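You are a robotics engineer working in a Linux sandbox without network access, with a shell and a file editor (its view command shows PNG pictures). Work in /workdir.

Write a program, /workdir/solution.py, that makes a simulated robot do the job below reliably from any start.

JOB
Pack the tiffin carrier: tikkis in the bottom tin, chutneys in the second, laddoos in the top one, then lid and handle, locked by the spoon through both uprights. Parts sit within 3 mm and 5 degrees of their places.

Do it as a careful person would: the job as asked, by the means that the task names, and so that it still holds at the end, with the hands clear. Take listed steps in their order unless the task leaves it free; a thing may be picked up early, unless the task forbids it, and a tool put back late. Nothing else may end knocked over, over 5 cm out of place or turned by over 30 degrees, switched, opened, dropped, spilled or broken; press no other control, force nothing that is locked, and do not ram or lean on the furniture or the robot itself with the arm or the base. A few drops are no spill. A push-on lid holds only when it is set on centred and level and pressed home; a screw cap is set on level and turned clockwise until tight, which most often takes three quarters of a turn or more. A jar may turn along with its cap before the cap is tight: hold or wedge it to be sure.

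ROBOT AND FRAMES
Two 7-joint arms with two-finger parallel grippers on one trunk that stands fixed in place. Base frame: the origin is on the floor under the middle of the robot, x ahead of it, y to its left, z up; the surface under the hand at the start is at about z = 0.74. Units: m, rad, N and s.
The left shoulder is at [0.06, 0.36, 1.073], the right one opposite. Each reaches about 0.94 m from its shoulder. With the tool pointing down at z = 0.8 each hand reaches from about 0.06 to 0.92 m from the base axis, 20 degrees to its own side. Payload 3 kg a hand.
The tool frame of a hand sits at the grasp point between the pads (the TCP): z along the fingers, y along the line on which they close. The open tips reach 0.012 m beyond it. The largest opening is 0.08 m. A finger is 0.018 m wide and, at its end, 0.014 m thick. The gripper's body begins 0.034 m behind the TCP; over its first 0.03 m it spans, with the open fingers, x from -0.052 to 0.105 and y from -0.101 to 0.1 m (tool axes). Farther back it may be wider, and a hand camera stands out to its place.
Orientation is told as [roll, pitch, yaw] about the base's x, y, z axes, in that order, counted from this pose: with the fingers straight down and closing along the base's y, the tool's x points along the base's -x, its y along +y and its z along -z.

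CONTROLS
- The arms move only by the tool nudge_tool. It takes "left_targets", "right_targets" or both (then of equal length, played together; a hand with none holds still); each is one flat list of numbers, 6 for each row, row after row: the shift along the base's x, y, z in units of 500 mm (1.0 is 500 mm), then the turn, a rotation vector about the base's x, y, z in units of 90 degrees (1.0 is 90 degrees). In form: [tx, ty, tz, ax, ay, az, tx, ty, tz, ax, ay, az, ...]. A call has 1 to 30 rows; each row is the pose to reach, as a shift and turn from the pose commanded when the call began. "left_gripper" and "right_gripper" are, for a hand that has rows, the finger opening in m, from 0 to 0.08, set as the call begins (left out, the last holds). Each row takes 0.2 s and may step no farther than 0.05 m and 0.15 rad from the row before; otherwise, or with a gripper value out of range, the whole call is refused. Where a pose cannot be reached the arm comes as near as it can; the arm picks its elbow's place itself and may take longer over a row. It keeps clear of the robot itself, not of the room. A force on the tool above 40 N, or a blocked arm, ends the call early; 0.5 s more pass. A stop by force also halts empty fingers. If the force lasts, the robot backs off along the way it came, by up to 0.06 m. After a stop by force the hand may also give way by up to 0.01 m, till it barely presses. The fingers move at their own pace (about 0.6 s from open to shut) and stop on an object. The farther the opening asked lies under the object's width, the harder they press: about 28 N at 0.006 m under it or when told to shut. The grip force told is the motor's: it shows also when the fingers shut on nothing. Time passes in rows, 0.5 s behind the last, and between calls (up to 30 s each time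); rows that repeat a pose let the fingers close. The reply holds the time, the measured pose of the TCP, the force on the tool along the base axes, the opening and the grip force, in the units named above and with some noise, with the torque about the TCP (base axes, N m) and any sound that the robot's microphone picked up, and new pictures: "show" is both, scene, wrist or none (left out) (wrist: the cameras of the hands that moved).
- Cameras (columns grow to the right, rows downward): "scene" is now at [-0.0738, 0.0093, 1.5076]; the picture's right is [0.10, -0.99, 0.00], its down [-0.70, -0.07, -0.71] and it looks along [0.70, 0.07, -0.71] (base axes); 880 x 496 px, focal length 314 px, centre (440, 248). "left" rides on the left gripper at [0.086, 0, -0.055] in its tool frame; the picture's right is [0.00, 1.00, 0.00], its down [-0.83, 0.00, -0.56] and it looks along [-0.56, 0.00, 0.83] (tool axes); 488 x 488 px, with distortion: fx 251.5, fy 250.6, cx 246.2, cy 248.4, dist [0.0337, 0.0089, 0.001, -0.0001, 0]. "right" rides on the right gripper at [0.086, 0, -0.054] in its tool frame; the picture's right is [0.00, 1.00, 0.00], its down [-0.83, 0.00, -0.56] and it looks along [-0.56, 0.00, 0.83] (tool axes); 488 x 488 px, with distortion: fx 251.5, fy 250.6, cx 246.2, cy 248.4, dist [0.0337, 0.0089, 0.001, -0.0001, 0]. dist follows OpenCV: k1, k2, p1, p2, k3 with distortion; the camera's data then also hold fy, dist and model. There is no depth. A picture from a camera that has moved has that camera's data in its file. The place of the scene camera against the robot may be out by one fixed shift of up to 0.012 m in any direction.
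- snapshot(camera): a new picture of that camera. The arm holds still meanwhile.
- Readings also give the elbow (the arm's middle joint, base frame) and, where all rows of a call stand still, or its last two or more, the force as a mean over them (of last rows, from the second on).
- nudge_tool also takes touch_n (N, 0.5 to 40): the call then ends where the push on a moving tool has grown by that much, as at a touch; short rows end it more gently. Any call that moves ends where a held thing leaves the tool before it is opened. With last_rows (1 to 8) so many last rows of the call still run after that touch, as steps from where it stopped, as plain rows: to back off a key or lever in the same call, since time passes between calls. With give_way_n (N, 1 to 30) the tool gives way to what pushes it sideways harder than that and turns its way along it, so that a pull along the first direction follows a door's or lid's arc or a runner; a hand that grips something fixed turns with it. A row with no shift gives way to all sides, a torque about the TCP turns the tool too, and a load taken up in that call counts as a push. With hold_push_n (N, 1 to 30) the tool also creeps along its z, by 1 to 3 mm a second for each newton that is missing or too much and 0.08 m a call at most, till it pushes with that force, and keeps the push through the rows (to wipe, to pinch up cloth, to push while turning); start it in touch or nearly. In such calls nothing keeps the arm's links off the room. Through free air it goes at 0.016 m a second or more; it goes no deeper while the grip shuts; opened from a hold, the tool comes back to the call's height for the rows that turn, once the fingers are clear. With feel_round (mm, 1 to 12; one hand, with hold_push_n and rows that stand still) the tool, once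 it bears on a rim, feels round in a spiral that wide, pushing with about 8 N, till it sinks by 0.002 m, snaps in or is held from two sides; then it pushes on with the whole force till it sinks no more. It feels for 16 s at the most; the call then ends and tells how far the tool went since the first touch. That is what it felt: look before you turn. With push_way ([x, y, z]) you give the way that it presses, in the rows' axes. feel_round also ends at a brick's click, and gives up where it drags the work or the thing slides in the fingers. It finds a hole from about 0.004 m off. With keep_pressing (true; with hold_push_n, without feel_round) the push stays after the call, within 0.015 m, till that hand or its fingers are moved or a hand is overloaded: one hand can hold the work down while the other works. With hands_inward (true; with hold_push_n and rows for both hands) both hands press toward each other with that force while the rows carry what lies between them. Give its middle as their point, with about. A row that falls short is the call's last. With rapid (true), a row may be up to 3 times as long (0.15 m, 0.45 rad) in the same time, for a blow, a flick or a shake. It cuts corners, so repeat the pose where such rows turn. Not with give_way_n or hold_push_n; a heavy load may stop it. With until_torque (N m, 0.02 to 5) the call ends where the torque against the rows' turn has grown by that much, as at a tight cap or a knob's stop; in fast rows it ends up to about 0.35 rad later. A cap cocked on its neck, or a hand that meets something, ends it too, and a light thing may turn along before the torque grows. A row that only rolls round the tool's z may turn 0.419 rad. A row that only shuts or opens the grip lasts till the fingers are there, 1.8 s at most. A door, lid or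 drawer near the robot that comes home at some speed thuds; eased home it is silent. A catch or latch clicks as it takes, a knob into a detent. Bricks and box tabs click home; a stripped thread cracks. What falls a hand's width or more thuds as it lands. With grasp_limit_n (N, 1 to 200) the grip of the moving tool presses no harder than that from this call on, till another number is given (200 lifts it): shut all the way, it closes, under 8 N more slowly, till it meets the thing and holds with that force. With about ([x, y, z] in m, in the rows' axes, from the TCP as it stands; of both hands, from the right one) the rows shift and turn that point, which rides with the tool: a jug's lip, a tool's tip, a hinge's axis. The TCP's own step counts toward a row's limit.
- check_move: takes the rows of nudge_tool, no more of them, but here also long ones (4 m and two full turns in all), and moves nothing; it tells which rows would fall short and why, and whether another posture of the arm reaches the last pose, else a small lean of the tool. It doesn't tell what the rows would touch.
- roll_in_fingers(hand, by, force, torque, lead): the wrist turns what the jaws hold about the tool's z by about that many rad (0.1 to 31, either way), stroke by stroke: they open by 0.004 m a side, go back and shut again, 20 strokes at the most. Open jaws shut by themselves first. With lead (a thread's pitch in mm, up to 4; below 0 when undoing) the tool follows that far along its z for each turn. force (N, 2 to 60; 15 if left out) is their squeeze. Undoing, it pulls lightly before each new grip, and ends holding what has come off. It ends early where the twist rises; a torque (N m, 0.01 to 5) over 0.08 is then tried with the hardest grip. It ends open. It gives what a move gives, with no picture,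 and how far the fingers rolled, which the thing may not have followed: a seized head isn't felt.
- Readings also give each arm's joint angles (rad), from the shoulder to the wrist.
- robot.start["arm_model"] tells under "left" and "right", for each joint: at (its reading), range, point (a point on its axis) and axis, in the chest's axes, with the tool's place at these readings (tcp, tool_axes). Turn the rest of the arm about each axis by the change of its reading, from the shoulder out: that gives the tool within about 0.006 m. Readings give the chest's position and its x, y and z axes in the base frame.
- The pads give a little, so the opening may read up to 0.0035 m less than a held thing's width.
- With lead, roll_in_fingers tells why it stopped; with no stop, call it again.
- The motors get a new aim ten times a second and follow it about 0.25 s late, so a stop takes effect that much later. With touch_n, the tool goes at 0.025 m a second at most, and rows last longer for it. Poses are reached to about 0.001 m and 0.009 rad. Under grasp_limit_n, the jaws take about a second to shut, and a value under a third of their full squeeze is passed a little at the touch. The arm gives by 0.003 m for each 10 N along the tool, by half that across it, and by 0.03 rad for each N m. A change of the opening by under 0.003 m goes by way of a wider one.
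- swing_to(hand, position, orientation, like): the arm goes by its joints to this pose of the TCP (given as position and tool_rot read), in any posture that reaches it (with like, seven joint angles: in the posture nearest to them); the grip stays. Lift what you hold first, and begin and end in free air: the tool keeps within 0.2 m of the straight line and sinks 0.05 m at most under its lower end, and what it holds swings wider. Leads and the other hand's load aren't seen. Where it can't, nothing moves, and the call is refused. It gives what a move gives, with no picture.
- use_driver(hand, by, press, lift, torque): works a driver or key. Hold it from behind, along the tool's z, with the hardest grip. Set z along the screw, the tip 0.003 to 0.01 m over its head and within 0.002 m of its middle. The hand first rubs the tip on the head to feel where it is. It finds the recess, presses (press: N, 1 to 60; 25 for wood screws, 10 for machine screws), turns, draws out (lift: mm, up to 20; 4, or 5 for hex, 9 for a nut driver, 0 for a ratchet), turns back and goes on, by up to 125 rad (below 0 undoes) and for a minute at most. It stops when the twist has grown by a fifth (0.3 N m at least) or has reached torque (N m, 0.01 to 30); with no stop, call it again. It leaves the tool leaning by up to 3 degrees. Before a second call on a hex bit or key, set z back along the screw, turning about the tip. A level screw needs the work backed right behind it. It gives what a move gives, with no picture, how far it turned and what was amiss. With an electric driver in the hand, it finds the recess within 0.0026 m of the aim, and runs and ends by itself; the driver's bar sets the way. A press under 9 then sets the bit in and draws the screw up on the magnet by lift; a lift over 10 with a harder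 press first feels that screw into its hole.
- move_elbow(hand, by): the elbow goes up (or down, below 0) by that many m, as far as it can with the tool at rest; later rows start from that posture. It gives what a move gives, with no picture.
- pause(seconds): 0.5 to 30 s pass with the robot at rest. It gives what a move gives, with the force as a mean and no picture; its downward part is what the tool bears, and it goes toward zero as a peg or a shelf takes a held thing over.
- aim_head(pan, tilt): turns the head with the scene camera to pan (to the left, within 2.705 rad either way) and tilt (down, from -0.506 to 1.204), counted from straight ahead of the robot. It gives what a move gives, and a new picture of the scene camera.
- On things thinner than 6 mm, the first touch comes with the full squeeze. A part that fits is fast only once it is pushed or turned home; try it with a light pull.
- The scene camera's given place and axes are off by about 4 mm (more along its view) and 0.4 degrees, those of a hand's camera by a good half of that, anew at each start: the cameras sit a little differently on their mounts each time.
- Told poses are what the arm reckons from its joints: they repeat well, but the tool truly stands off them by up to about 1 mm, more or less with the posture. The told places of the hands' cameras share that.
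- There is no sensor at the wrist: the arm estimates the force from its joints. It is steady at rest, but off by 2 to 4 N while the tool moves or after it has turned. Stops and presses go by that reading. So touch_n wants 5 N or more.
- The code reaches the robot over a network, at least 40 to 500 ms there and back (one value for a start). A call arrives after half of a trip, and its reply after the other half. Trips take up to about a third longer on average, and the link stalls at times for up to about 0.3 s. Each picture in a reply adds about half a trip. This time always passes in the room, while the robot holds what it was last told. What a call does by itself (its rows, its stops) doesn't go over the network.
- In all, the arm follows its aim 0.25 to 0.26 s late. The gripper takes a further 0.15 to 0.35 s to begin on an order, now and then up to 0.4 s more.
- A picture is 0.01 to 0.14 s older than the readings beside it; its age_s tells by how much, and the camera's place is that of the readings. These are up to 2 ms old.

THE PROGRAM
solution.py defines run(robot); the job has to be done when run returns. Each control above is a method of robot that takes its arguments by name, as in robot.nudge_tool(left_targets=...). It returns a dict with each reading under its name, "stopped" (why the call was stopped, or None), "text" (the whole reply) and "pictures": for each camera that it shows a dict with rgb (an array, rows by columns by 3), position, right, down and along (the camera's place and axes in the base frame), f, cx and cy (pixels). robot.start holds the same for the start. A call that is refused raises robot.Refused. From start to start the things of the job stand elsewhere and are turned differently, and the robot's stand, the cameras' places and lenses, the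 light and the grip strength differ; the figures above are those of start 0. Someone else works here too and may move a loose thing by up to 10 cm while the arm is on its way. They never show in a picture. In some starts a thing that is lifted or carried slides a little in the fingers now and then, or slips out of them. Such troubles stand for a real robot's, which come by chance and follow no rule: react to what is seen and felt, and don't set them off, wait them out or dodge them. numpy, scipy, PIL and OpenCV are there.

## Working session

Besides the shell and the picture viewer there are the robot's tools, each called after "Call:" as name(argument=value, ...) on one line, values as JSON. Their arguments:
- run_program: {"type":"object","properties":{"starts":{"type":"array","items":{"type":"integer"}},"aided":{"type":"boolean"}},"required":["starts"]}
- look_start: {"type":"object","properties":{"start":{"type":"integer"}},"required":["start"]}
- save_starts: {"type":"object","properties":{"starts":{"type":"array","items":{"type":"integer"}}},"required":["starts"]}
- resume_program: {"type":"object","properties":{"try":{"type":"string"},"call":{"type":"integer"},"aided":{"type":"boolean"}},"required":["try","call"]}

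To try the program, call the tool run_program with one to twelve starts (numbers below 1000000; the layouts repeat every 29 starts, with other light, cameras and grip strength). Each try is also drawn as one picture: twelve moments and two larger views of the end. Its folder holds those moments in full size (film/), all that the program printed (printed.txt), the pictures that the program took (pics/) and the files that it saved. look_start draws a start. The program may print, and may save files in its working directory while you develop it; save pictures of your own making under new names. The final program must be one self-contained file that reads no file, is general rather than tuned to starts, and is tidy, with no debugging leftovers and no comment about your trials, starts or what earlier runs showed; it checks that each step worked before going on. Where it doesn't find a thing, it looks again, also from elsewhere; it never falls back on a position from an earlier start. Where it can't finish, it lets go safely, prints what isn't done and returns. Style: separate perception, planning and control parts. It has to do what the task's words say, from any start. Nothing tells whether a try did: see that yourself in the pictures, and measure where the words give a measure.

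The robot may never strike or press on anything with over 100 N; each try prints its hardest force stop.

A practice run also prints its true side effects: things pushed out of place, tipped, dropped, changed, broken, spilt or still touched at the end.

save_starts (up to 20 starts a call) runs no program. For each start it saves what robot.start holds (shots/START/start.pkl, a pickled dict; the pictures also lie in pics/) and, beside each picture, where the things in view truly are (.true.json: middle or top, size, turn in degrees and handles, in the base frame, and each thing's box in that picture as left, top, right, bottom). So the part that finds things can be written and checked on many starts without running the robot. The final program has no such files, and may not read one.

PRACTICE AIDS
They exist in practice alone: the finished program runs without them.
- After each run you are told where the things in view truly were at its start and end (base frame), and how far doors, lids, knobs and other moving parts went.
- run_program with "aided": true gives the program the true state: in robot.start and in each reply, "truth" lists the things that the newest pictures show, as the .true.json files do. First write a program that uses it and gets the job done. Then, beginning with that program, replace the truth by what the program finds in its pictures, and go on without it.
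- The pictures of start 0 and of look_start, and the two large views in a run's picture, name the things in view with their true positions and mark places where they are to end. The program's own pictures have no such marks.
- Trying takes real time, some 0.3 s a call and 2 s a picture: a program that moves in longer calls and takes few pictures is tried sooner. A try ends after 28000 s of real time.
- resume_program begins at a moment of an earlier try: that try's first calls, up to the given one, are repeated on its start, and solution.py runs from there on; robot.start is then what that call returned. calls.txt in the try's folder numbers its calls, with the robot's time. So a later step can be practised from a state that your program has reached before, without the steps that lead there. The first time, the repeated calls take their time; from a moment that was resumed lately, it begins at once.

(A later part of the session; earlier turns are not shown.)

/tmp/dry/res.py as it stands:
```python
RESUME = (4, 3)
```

```bash
cd /workdir && sed -n '261,$p' src/70_job.py; cat rec.py res.py inj.py
```

```text
    def make_room(self, stand):
        """Moves aside the food that would be under the carrier, or out of reach behind it."""
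        for food in self.scene.loose:
            if food.shape.tint and is_hemmed_in(food, stand, self.scene.furnishings):
                self.park(food, stand)

    def stack_vessel(self, shape):
        """Lowers a tin, or the lid, between the uprights onto the stack."""
        scene, level = self.scene, len(self.scene.stack)
        plans = {thing: plan_transfer(self.relief(thing), thing, [seat(scene.frame, level)],
                                      sides=("left", "right")) for thing in self.loose(shape)}
        vessel = scene.arrived() or min(plans, key=lambda thing: (
            plans[thing].cost - 1000 * max(0, thing.position[2] - MAT_Z - 0.003)
            if plans[thing] else np.inf))
        hold = self.take(vessel, plans[vessel])
        arm = hold.arm

        def over_seat(height, toward_middle=0.001):
            goal = spun(seat(scene.frame, level), hold.plan.goal_spin)
            off = [scene.frame, *scene.stack][-1].position[:2] - goal[:2, 3]
            goal[:2, 3] += unit(off) * max(0, norm(off) - toward_middle)
            return hold.tool_for(goal, height)

        clear = UPRIGHT_TOP - level * TIN_PITCH + 0.015
        self.travel(arm, over_seat(clear) @ make_pose(hold.in_hand[:3, 3] * (0, 1.7, 0)))
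        self.refind_carrier(hold.look())
        arm.go(over_seat(clear))
        require(arm.feel(over_seat(0.011)) < 0.002, f"the {shape.name} caught on its way down")
        for toward_middle in (0.001, 0.0):
            hold.look()
            arm.go(over_seat(0.009, toward_middle))
            if arm.feel(over_seat(-0.001, toward_middle)) < 0.0035:
                self.let_go(shifted(arm.aim, 0.10 * Z))
                return vessel
            arm.go(over_seat(0.011))
        raise Trouble(f"the {shape.name} does not go home")

    def centre_vessel(self):
        """Draws the top tin, or the lid, to the frame's middle if it sits off it."""
        scene = self.scene
        for _ in range(2):
            if (flat_distance(scene.stack[-1].pose, scene.frame.pose) > 0.0024
                    and self.slide(scene.stack[-1], scene.frame.pose)):
                self.inspect()

    # ---- the food

    def park(self, food, *keep_free):
        """Sets a piece of food down in a free place, as upright as it can. Tells whether it did."""
        scene, tilt = self.scene, tilt_of(food.pose)
        leans = [SELF_RIGHTING] + [lean for lean in HALF_WAY_UP if lean < tilt - 35 * DEG]
        choices = [(lean, keep_free) for lean in leans] + [(tilt, [food, *keep_free])] * int(tilt > DEG)
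        for lean, taken in choices:
            if arm := self.move(food, parking_places(scene, food, lean, taken), most_drop=0.004,
                                grips=GRIPS[food.shape] + RESCUE_GRIPS[food.shape]):
                break
        else:
            return False
        if food in scene.packed:
            scene.packed.remove(food)
            scene.loose.append(food)
        scene.lay_flat(food)
        views = [arm.look(), self.look_at(arm, food.position, 0.2, 45)]
        found = find_food(Overlay(views), {food.shape: 1}, MAT_Z, scene.blockers(food),
                          ~away_from([food], 0.02))
        require(found, f"the {food.shape.name} is not where it was put")
        food.pose = found[0].pose
        scene.rest(food)
        return True

    def draw_carrier(self, shift):
        """Draws the carrier over the table by the rim of its top tin."""
        scene, tin = self.scene, self.scene.stack[-1]
        before = tin.pose
        require(self.slide(tin, shifted(before, shift)), "no hand can get at the carrier")
        tin.pose = before
        scene.move_carrier(shifted(scene.frame.pose, shift))
        self.inspect()

    def bring_out(self, food):
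        """Parks a piece of food; if the carrier hems it in, that is drawn aside meanwhile."""
        if not self.park(food) and 0.07 < flat_distance(food.pose, self.scene.frame.pose) < 0.14:
            shift = side_step(self.scene, food)
            self.draw_carrier(shift)
            self.park(food, Thing(FRAME, shifted(self.scene.frame.pose, -shift)))
            self.draw_carrier(-shift)

    def plan_packing(self, food):
        """The free places for a piece of food, in the top tin's own axes, and a way there."""
        places = food_places(self.scene, food)
        goals = [self.scene.tin_floor() @ place for place in places]
        grips = GRIPS[food.shape] + RESCUE_GRIPS[food.shape] * (food in self.scene.packed)
        return places, plan_transfer(self.relief(food), food, goals, most_drop=0.032, grips=grips)

    def pack(self, food):
        """Puts a piece of food in a free one of its places in the top tin."""
        scene = self.scene
        places, plan = self.plan_packing(food)
        require(places, f"there is no room for the {food.shape.name} in the tin")
        for most_cost in (13, np.inf, np.inf, np.inf):
            if not plan or plan.cost > most_cost or tilt_of(food.pose) > DEG:
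                (self.park if plan else self.bring_out)(food)
                places, plan = self.plan_packing(food)
        hold = self.take(food, plan)
        arm, place = hold.arm, spun(places[plan.goal], plan.goal_spin)

        def way_in():
            goal = scene.tin_floor() @ place
            tool = hold.tool_for(goal)
            tool[2, 3] = max(tool[2, 3], (goal @ plan.grip.tool)[2, 3] + plan.raised + plan.drop)
            gate = self.relief(food).gate(arm.side, tool, hand_points(plan.grip.release))
            return gate, shifted(tool, 0.03 * Z), shifted(tool, 0.0005 * Z)

        self.travel(arm, shifted(way_in()[0], 0.04 * Z), stay_above=True)
        above = arm.pose
        self.refind_carrier(hold.look())
        gate, over, tool = way_in()
        arm.go(gate, stride=0.025)
        require(arm.feel(over, tool) < 0.008, f"the {food.shape.name} met something in the tin")
        self.let_go(over, gate, make_pose((*gate[:2, 3], above[2, 3]), gate[:3, :3]))
        food.pose = scene.tin_floor() @ place
        if food in scene.loose:
            scene.loose.remove(food)
            scene.packed.append(food)
        view = arm.look()
        self.refind_carrier(view)
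        self.refind(food, [view], LYING)

    def correct_food(self, tolerance):
        """Moves one piece that lies off its place in the tin. Tells whether it did."""
        for food in self.scene.packed * int(self.corrections < MOST_CORRECTIONS):
            floor = self.scene.tin_floor()
            goal = min((floor @ place for place in food_places(self.scene, food)),
                       key=partial(flat_distance, food.pose), default=food.pose)
            toppled, off = tilt_of(food.pose) > DEG, flat_distance(goal, food.pose)
            self.corrections += toppled or off > tolerance
            if toppled:
                if self.park(food):
                    return True
            elif tolerance < off < 0.008 and self.slide(food, goal, 10 if off < FAR_OFF else np.inf):
                return True
            elif off > FAR_OFF and self.plan_packing(food)[1]:
                self.pack(food)
                return True
        return False

    def fill_tin(self):
        """Packs the top tin until a close look finds all its food in place."""
        scene = self.scene
        while True:
            if self.correct_food(OFF):
                self.inspect()
            elif not scene.lacking():
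                break
            else:
                while scene.lacking() and not self.correct_food(FAR_OFF):
                    self.pack(min(self.loose(scene.lacking()[0]), key=packing_order))
                self.inspect()
        self.filled, self.corrections = self.filled + 1, 0

    # ---- the handle and the spoon

    def tip_up(self, handle):
        """Rights a toppled handle: the fingertips draw its plate's upper edge round the lower."""
        plan = plan_transfer(self.relief(handle), handle, [handle.pose], grips=EDGE_TOUCHES)
        require(plan, "no hand can get at the toppled handle")
        arm, pose = self.call_on(plan.side), spun(handle.pose, plan.spin)
        touch = pose @ plan.grip.tool
        self.travel(arm, shifted(touch, 0.012 * Z), 0.0)
        arm.feel(shifted(touch, -0.005 * Z), touch=5, stride=0.002)
        width = 2 * PLATE_HALF * pose[:3, 1]
        arc = turn(np.outer(ticks(0, 80, 8) * DEG, -pose[:3, 0])) @ width - width - 0.0035 * Z
        arm.feel(*[shifted(arm.aim, shift) for shift in arc], touch=25, stride=0.004)
        arm.go(shifted(arm.aim, 0.05 * Z - 0.012 * pose[:3, 2]), stride=0.015)

    def fit_handle(self, shape):
        """Lowers the handle's slots over the tips of the uprights."""
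        if tilt_of(self.loose(shape)[0].pose) > 70 * DEG:
            self.tip_up(self.loose(shape)[0])
            self.make_safe()
            self.survey(SURVEY)
        scene, handle = self.scene, self.loose(shape)[0]
        goal = seat(scene.frame, len(scene.stack))
        hold = self.take(handle, plan_transfer(self.relief(handle), handle, [goal]))
        arm, tips = hold.arm, Thing(FRAME_TOP, scene.frame.pose)

        def over_tips(along, across, height):
            pose = tips.pose @ make_pose((along, across, UPRIGHT_TOP + height))
            return hold.tool_for(spun(pose, hold.plan.goal_spin))

        self.travel(arm, over_tips(0, 0.032, 0.012))
        views = []
        for across in (0.032, -0.032):
            arm.go(over_tips(0, across, 0.012), stride=0.02)
            views.append(hold.look())
            views[-1].blockers = [Thing(HANDLE, handle.pose)]
        require(follow(tips, views, scene.stack, spread_of(0.006, 0.001, 1e-4, 1e-4)),
                "the uprights are not where they were")
        home = SEAT_HEIGHTS[len(scene.stack)] - UPRIGHT_TOP
        for along in (0, 0.0013, -0.0013):
            arm.go(over_tips(along, 0, 0.006), stride=0.02)
            if arm.feel(over_tips(along, 0, home), touch=7, stride=0.0025) < 0.004:
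                self.let_go()
                return handle
            arm.go(over_tips(along, 0, 0.006), stride=0.02)
            hold.look()
        raise Trouble("the handle does not go over the uprights")

    def take_spoon(self, spoon):
        """Grips the spoon next to its bowl, after laying it on the rests if that is needed."""
        scene = self.scene
        nearly_home = seat(scene.frame, len(scene.stack)) @ make_pose(-0.03 * X)

        def plan():
            return plan_transfer(self.relief(spoon), spoon, [nearly_home], sides=("right",))

        if scene.arrived():
            return self.grip(spoon, plan())
        if not plan() and self.move(spoon, [spoon_place(scene)], grips=SPOON_MIDDLE_GRIPS):
            views = [self.look_at(self.call_on("right"), spoon.position, 0.2, angle, azimuths=AHEAD)
                     for angle in (70, 40)]
            self.refind(spoon, views, [0.006, 0.006, 0.003, 0.002, 0.05, 0.05])
        return self.take(spoon, plan())

    def thread_spoon(self, shape):
        """Threads the spoon through both uprights while the left hand's camera watches."""
        scene, spoon = self.scene, self.loose(shape)[0]
        tips, begun = Thing(FRAME_TOP, scene.frame.pose), bool(scene.arrived())
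        hold = self.take_spoon(spoon)
        arm, left = hold.arm, self.rig.left

        def tip_at(along, rise=0.0):
            """The tool pose for a place of the tip; a rise tilts the stem about the other hole."""
            pivot = -np.sign(along) * UPRIGHT_X
            stem = make_pose(pivot * X, turn(rise / (pivot - along) * Y))
            return hold.tool_for(tips.pose @ stem @ make_pose((along - pivot - STEM_HALF) * X),
                                 HOLE_Z - STEM_HEIGHT / 2)

        def measure(*views):
            """Measures the spoon against the holes. Gives how far the uprights have moved."""
            before = apply(tips.pose, HOLE_Z * Z)
            across, yaw = (0.01, 0.02) if len(views) > 1 else (2e-5, 1e-4)
            require(follow(tips, views, scene.stack, [0.01, across, 0.003, 1e-4, 1e-3, yaw]),
                    "the uprights are not where they were")
            hold.check(*views, blockers=[tips, *scene.stack])
            print("tip", (apply(inverse(tips.pose) @ spoon.pose, (STEM_HALF, 0, 0.0015 - HOLE_Z)) * 1e3).round(1), arm.reading("force"))  # DBG
            return norm(apply(tips.pose, HOLE_Z * Z) - before)

        def watch(distance, depression, aside, last):
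            """A view from the left hand, clear of the right one on its way to a last pose."""
            way = [apply(blend(arm.aim, last, share), HAND_BODY) for share in np.linspace(0, 1, 5)]
            return self.look_at(left, apply(tips.pose, (-0.035, 0, HOLE_Z)), distance, depression,
                                azimuths=bearing(-tips.pose[:3, 1]) - np.array(aside) * DEG,
                                keep_from=np.vstack(way))

        if begun:
            hold.way_back = [arm.aim]
            arm.feel(tip_at(min(scene.tip_of(spoon), UPRIGHT_X - 0.012)))
        else:
            self.travel(arm, tip_at(-UPRIGHT_X - 0.025))
            hold.way_back = [arm.aim]
        spoon.pose = arm.aim @ hold.in_hand
        measure(watch(0.24, 50, (25, 35, 45), arm.aim),
                watch(0.21, 17, (10, 20, 30), tip_at(UPRIGHT_X + 0.006)))
        for upright in (-UPRIGHT_X, UPRIGHT_X)[begun:]:
            for rise in (0, -0.0016, 0.0016, -0.003, 0.003):
                arm.feel(tip_at(upright - 0.012), tip_at(upright - 0.006))
                measure(left.look(with_readings=True))
                arm.go(tip_at(upright - 0.005, rise))
                short = arm.feel(tip_at(upright + 0.003, rise))
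                if measure(left.look(with_readings=True)) < 0.0015 and short < 0.0015:
                    break
            else:
                raise Trouble("the spoon does not go into the hole")
        arm.feel(tip_at(UPRIGHT_X + 0.006))
        self.let_go(shifted(arm.aim, 0.03 * Z))
        self.retire(left)
        return spoon

    def centre_spoon(self, spoon):
        """Pushes on an end of the spoon until its stem is centred in the frame."""
        scene, beyond, last = self.scene, 0.0, None
        for pushes in range(6):
            lacking = STEM_HALF - scene.tip_of(spoon)
            if abs(lacking) < (0.0018 if pushes < 3 else 0.0025):
                return
            side, yaw, bowl = ("right", 0, BOWL_LENGTH) if lacking > 0 else ("left", np.pi, 0)
            beyond = beyond + min(abs(lacking), 0.002) if side == last else -0.0007
            along, last = beyond - STEM_HALF - bowl - FINGER_WIDTH / 2, side
            end = spun(seat(scene.frame, 5), yaw) @ make_pose((along, 0, 0.006), TOOL_DOWN)
            start = end @ make_pose((abs(lacking) + beyond + 0.008) * X)
            arm = self.call_on(side)
            self.travel(arm, start, 0.0)
            arm.feel(end)
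            arm.go(start)
            self.inspect()
        raise Trouble("the spoon does not come to its place")

    # ---- the whole

    def add_part(self):
        """Brings the next part to the carrier, unless it is there already, and checks its seat."""
        scene = self.scene
        shape, part = STACK[len(scene.stack)], scene.arrived()
        if not (part and scene.is_seated(part)):
            if not part and scene.stack and scene.stack[-1].shape in (TIN, LID):
                self.centre_vessel()
            steps = {HANDLE: self.fit_handle, SPOON: self.thread_spoon}
            part = steps.get(shape, self.stack_vessel)(shape)
            self.inspect()
            require(scene.is_seated(part), f"the {shape.name} is not seated")
        if shape is SPOON:
            self.centre_spoon(part)
        scene.loose.remove(part)
        scene.stack.append(part)
        scene.packed = []

    def carry_on(self, thorough):
        """Looks over the table and does what is left to do."""
        scene = self.scene
        self.survey(SURVEY + SIDE_SURVEY * thorough)
        if scene.stack or scene.arrived():
            self.inspect()
        else:
            self.stand_frame()
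        while len(scene.stack) < len(STACK):
            if self.filled < len(scene.stack) <= len(MENU):
                self.fill_tin()
            self.add_part()

    def not_done(self):
        """The names of the things that are not yet in their places."""
        food = [shape for menu in MENU[self.filled:] for shape in menu for _ in menu[shape]]
        if self.filled < len(self.scene.stack) <= len(MENU):
            for piece in self.scene.packed:
                food.remove(piece.shape)
        return [shape.name for shape in food + STACK[len(self.scene.stack):]]

    def work(self):
        """Carries on after each setback for as long as that brings the job forward."""
        setbacks, least_left = 0, len(self.not_done())
        while self.not_done() and setbacks < MOST_SETBACKS:
            try:
                self.carry_on(thorough=setbacks > 1)
            except (Trouble, ArithmeticError, LookupError, ValueError) as trouble:
                if not isinstance(trouble, Trouble): raise  # DBG
                print(f"Trouble: {trouble}")
                self.shunned += [arm.pose for arm in self.rig.arms.values()]
                if self.hold:
                    self.shunned.append(self.hold.tool_for(self.hold.origin))
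                setbacks = 1 if len(self.not_done()) < least_left else setbacks + 1
                least_left = min(least_left, len(self.not_done()))
            finally:
                self.make_safe()


def run(robot):
    np.set_printoptions(suppress=True, linewidth=200)  # DBG
    job = Job(robot)
    globals().get("_prepare", id)(job)  # DBG
    job.work()
    left = job.not_done()
    print(f"Not done; not in place: {', '.join(left)}" if left else "The carrier is packed and locked.")


# ---- development recorder
import pickle as _pickle
_run = run
class _Rec:
    def __init__(s, robot):
        s._r = robot; s.Refused = robot.Refused; s.start = robot.start
        if len(s.start.get("pictures") or {}) < 3:
            s.start = robot.nudge_tool(left_targets=[0] * 6, right_targets=[0] * 6, show="wrist")
        s.log = [("start", {}, s._strip(s.start))]
    def _strip(s, rep):
        rep = dict(rep)
        rep["pictures"] = {c: {k: v for k, v in p.items() if k != "rgb"} for c, p in (rep.get("pictures") or {}).items()}
        return rep
    def __getattr__(s, name):
        f = getattr(s._r, name)
        def g(**kw):
            try:
                rep = f(**kw)
            except s._r.Refused as e:
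                s.log.append((name, kw, {"refused": str(e)})); raise
            s.log.append((name, kw, s._strip(rep))); return rep
        return g
def run(robot):
    import builtins
    r = _Rec(robot)
    globals()["print"] = lambda *a, **k: builtins.print(f"[{len(r.log)-1}]", *a, **k)
    try:
        _run(r)
    except Exception:
        builtins.print(__import__("traceback").format_exc())
    finally:
        _pickle.dump(r.log, open("log.pkl", "wb"))
        builtins.print(" " * 2200)
def _prepare(job):
    """dev: when resuming, set the stack from the truth"""
    r = job.rig.robot
    if r.start["clock"] < 1: return
    import os, json
    level, filled = RESUME
    job.scene.frame = Thing(FRAME, level_pose((0.6, 0.1, TABLE_Z), 90 * DEG))
    job.scene.stack = [Thing(STACK[k], seat(job.scene.frame, k)) for k in range(level)]
    job.filled = filled
    for arm in job.rig.arms.values():
        if arm.opening < 0.01: arm.fingers(0.012)
        if arm.aim[2, 3] < 0.96: arm.go(shifted(arm.aim, (0.96 - arm.aim[2, 3]) * Z))
    for arm in job.rig.arms.values():
        arm.go(rest_poses([])[arm.side], opening=0.08); arm.straighten()
RESUME = (0, 0)
SEED, PATIENCE = 3, 3
DROPS = {"frame": (0.2, 1, 5, 25), "tin": (0.3, 2, 5, 33), "lid": (0.6, 1, 5, 30), "tikki": (0.3, 2, 14, 32), "laddoo": (0.4, 3, 14, 32), "chutney": (0.7, 2, 12, 32), "handle": (0.9, 2, 3, 20), "spoon": (0.8, 3, 2, 18)}

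# ---- development: practice drops
_prepare0 = _prepare
def _prepare(job):
    _prepare0(job)
    rig = job.rig; nudge = rig.nudge
    rng = np.random.default_rng(int(rig.left.pose[1, 3] * 1e6) % 100000 + SEED)
    state = {"hold": None, "left": np.inf, "n": {}}
    def faulty(rows, **options):
        hold = job.hold
        if not hold or hold.arm not in rows or any("gripper" in k for k in options) or hold.arm.miss(rows[hold.arm][-1]) < 0.004:
            return nudge(rows, **options)
        arm, name = hold.arm, hold.thing.shape.name.split()[-1]
        if state["hold"] is not hold:
            chance, most, lo, hi = DROPS.get(name, (0, 0, 0, 1))
            state.update(hold=hold, left=rng.integers(lo, hi) if rng.random() < chance and state["n"].get(name, 0) < most else np.inf)
        poses = rows[arm]
        if state["left"] >= len(poses):
            state["left"] -= len(poses)
            return nudge(rows, **options)
        n, state["left"] = state["left"], np.inf
        state["n"][name] = state["n"].get(name, 0) + 1
        if n and (stopped := nudge({arm: poses[:n]}, **options)):
            return stopped
        print("DROP", name, arm.pose[:3, 3])
        nudge({arm: poses[n:n + 4] + poses[n:n + 4][-1:] * 3}, **{**options, arm.side + "_gripper": min(0.08, arm.opening + 0.007)})
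        return "practice drop"
    rig.nudge = faulty
    globals()["MOST_SETBACKS"] = 99
    carry_on, seen = job.carry_on, []
    def limited(thorough):
        seen.append((sum(state["n"].values()), len(job.not_done())))
        if seen.count(seen[-1]) > PATIENCE:
            if not job.filled < len(job.scene.stack) <= 3: raise RuntimeError("stuck")
            print("Trouble STUCK"); job.filled += 1; job.scene.packed = []
        carry_on(seen.count(seen[-1]) > 1)
    job.carry_on = limited
```

```bash
cd /workdir && cp -r src src_bak_1500 && cat > final.sh <<'E'
#!/bin/sh
cd /workdir; cat src/*.py | grep -v '# DBG' > final.py; python3 -c "import final" && [ "$1" = "use" ] && cp final.py solution.py; wc -l final.py
E
chmod +x final.sh && ./final.sh use; grep -n '.\{101,\}' src/*.py | grep -v DBG; cat ed.py
cat > unused.py <<'E'
import ast, re, collections
src=open('final.py').read(); t=ast.parse(src)
loads=collections.Counter(); attrs=collections.Counter()
for n in ast.walk(t):
    if isinstance(n,ast.Name) and isinstance(n.ctx,ast.Load): loads[n.id]+=1
    if isinstance(n,ast.Attribute) and isinstance(n.ctx,ast.Load): attrs[n.attr]+=1
for n in ast.walk(t):
    if isinstance(n,(ast.FunctionDef,ast.ClassDef)) and not loads[n.name] and not attrs[n.name] and not n.name.startswith('__'): print('def',n.name)
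    if isinstance(n,ast.Name) and isinstance(n.ctx,ast.Store) and not loads[n.id] and n.id!='_': print('name',n.id,n.lineno)
    if isinstance(n,ast.Attribute) and isinstance(n.ctx,ast.Store) and not attrs[n.attr]: print('attr',n.attr,n.lineno)
    if isinstance(n,(ast.Import,ast.ImportFrom)):
        for a in n.names:
            if not loads[a.asname or a.name]: print('import',a.name)
    if isinstance(n,ast.FunctionDef):
        l={m.id for m in ast.walk(n) if isinstance(m,ast.Name) and isinstance(m.ctx,ast.Load)}
        s={m.id for m in ast.walk(n) if isinstance(m,ast.Name) and isinstance(m.ctx,ast.Store)}|{a.arg for a in n.args.args+n.args.kwonlyargs}
        for x in s-l-{'_','self'}: print('local',n.name,x)
# default parameters never overridden
kw=collections.Counter(k.arg for n in ast.walk(t) if isinstance(n,ast.Call) for k in n.keywords)
for n in ast.walk(t):
    if isinstance(n,ast.FunctionDef):
        d=n.args.args[len(n.args.args)-len(n.args.defaults):]+n.args.kwonlyargs
        mx=max([len(c.args) for c in ast.walk(t) if isinstance(c,ast.Call) and getattr(c.func,'id',getattr(c.func,'attr',None))==n.name] or [0])+(n.args.args[:1] and n.args.args[0].arg=='self' or 0)
        for a in d:
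            if not kw[a.arg] and (a not in n.args.args or n.args.args.index(a)>=mx): print('default',n.name,a.arg)
E
python3 unused.py
```

```text
2475 final.py
src/20_camera.py:375:            described.append((view, view.camera_rays([s.pt for s in spots] - np.array(0.25)), codes))
src/20_camera.py:379:                   cv2.BFMatcher().knnMatch(codes_a, codes_b, k=2) if m.distance < 0.75 * n.distance]
src/30_shapes.py:133:    return Shape(name, [Cup(TIN_RADIUS - TIN_WALL / 2, 0.0, rim - 2e-4, 0.002, TIN_WALL)], all_edges)
src/40_find.py:12:FLOORS = np.r_[ticks(TABLE_Z, REST_Z, 0.0061), TABLE_Z + SEAT_HEIGHTS[4] + ticks(-0.006, 0.006, 0.006)]
src/40_find.py:132:    """Turns the best (shape, fit) pairs into things: so many of a shape, none in another's place."""
src/40_find.py:198:    poses = [rank_poses(CARD.edges, pose_grid(pose, x=(0.009, 0.003), y=(0.15, 0.003)), overlay.views)[0]
src/40_find.py:269:    views, model = [view.tinted(shape.tint) for view in views], shape.far_edges if shaded else shape.edges
src/40_find.py:290:        spread = [2e-3, 2e-3, 2e-3, 0.002, 0.05, 0.01] if len(views) > 1 else [1e-3, 2e-5, 1e-3, 1e-3, 0.05, 1e-4]
src/40_find.py:375:        self.loose += self.find_lost_pot(overlay, [TABLE_Z, MAT_Z], away_from(self.stack, TIN_RADIUS))
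src/40_find.py:408:        self.packed = find_food(overlay, wanted, floor + 0.006, [self.frame, tin], inside, least=0.45)
src/40_find.py:410:            flat = Thing(food.shape, level_pose((*food.position[:2], floor + food.shape.height / 2)))
src/40_find.py:457:        """Mask of the table map's cells on the mats or between them, that far in from their ends."""
src/50_plan.py:76:                            + 0.6 * heading(np.arcsin(np.clip(aside, *ranges[side]) / 0.6)), TOOL_DOWN)
src/50_plan.py:107:        return np.maximum((self.heights(points) - points[..., 2:].astype(np.float32)).max(1) + 0.0012,
src/50_plan.py:140:        twist += wrap(bearing(goal[:3, 3] - SHOULDERS[side]) - bearing(start[:3, 3] - SHOULDERS[side]))
src/50_plan.py:149:        needed = np.minimum(np.maximum.accumulate(needed), np.maximum.accumulate(needed[::-1])[::-1])
src/50_plan.py:198:            for along, depth, pitch in [(0.012, 0.004, 0), (0.012, 0.004, -15), (0.0125, 0.0035, -30)]],
src/50_plan.py:205:    **dict.fromkeys(CHUTNEYS, food_grips(MINT, 0.003, 0.006, range(72, 177, 8), cost=2) + ENDWISE_GRIPS),
src/50_plan.py:345:    free = room[cells_of(ways)].min(0) > min(room[cells_of(ways[0, 0])], FRAME_RADIUS + 0.004) - 0.002
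src/50_plan.py:356:    allowed = scene.level_ground(0.034) & scene.working_area(0.005) & (room > food.shape.radius + 0.01)
src/60_control.py:63:            options[arm.side + "_targets"] = (steps / np.repeat([0.5, np.pi / 2], 3)).ravel().tolist()
src/60_control.py:74:            stopped = self.nudge({arm: own[k] + own[k][-1:] for arm, own in legs.items() if k < len(own)})
src/70_job.py:313:        choices = [(lean, keep_free) for lean in leans] + [(tilt, [food, *keep_free])] * int(tilt > DEG)
src/70_job.py:401:            elif tolerance < off < 0.008 and self.slide(food, goal, 10 if off < FAR_OFF else np.inf):
src/70_job.py:624:    print(f"Not done; not in place: {', '.join(left)}" if left else "The carrier is packed and locked.")
import glob
def rep(old,new,count=1):
    hits=[f for f in sorted(glob.glob('/workdir/src/*.py')) if old in open(f).read()]
    n=sum(open(f).read().count(old) for f in hits)
    assert n==count or (count==0 and n>0),(n,old[:80])
    for f in hits:
        s=open(f).read(); open(f,'w').write(s.replace(old,new))
def between(start,end,new):
    hits=[f for f in sorted(glob.glob('/workdir/src/*.py')) if start in open(f).read()]
    assert len(hits)==1,(hits,start)
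    s=open(hits[0]).read(); assert s.count(start)==1,start
    i=s.index(start); j=s.index(end,i+len(start)) if end else len(s)
    open(hits[0],'w').write(s[:i]+new+s[j:])
def run
name far_edges 628
attr right 1737
default distinct lever
default __init__ wall
```

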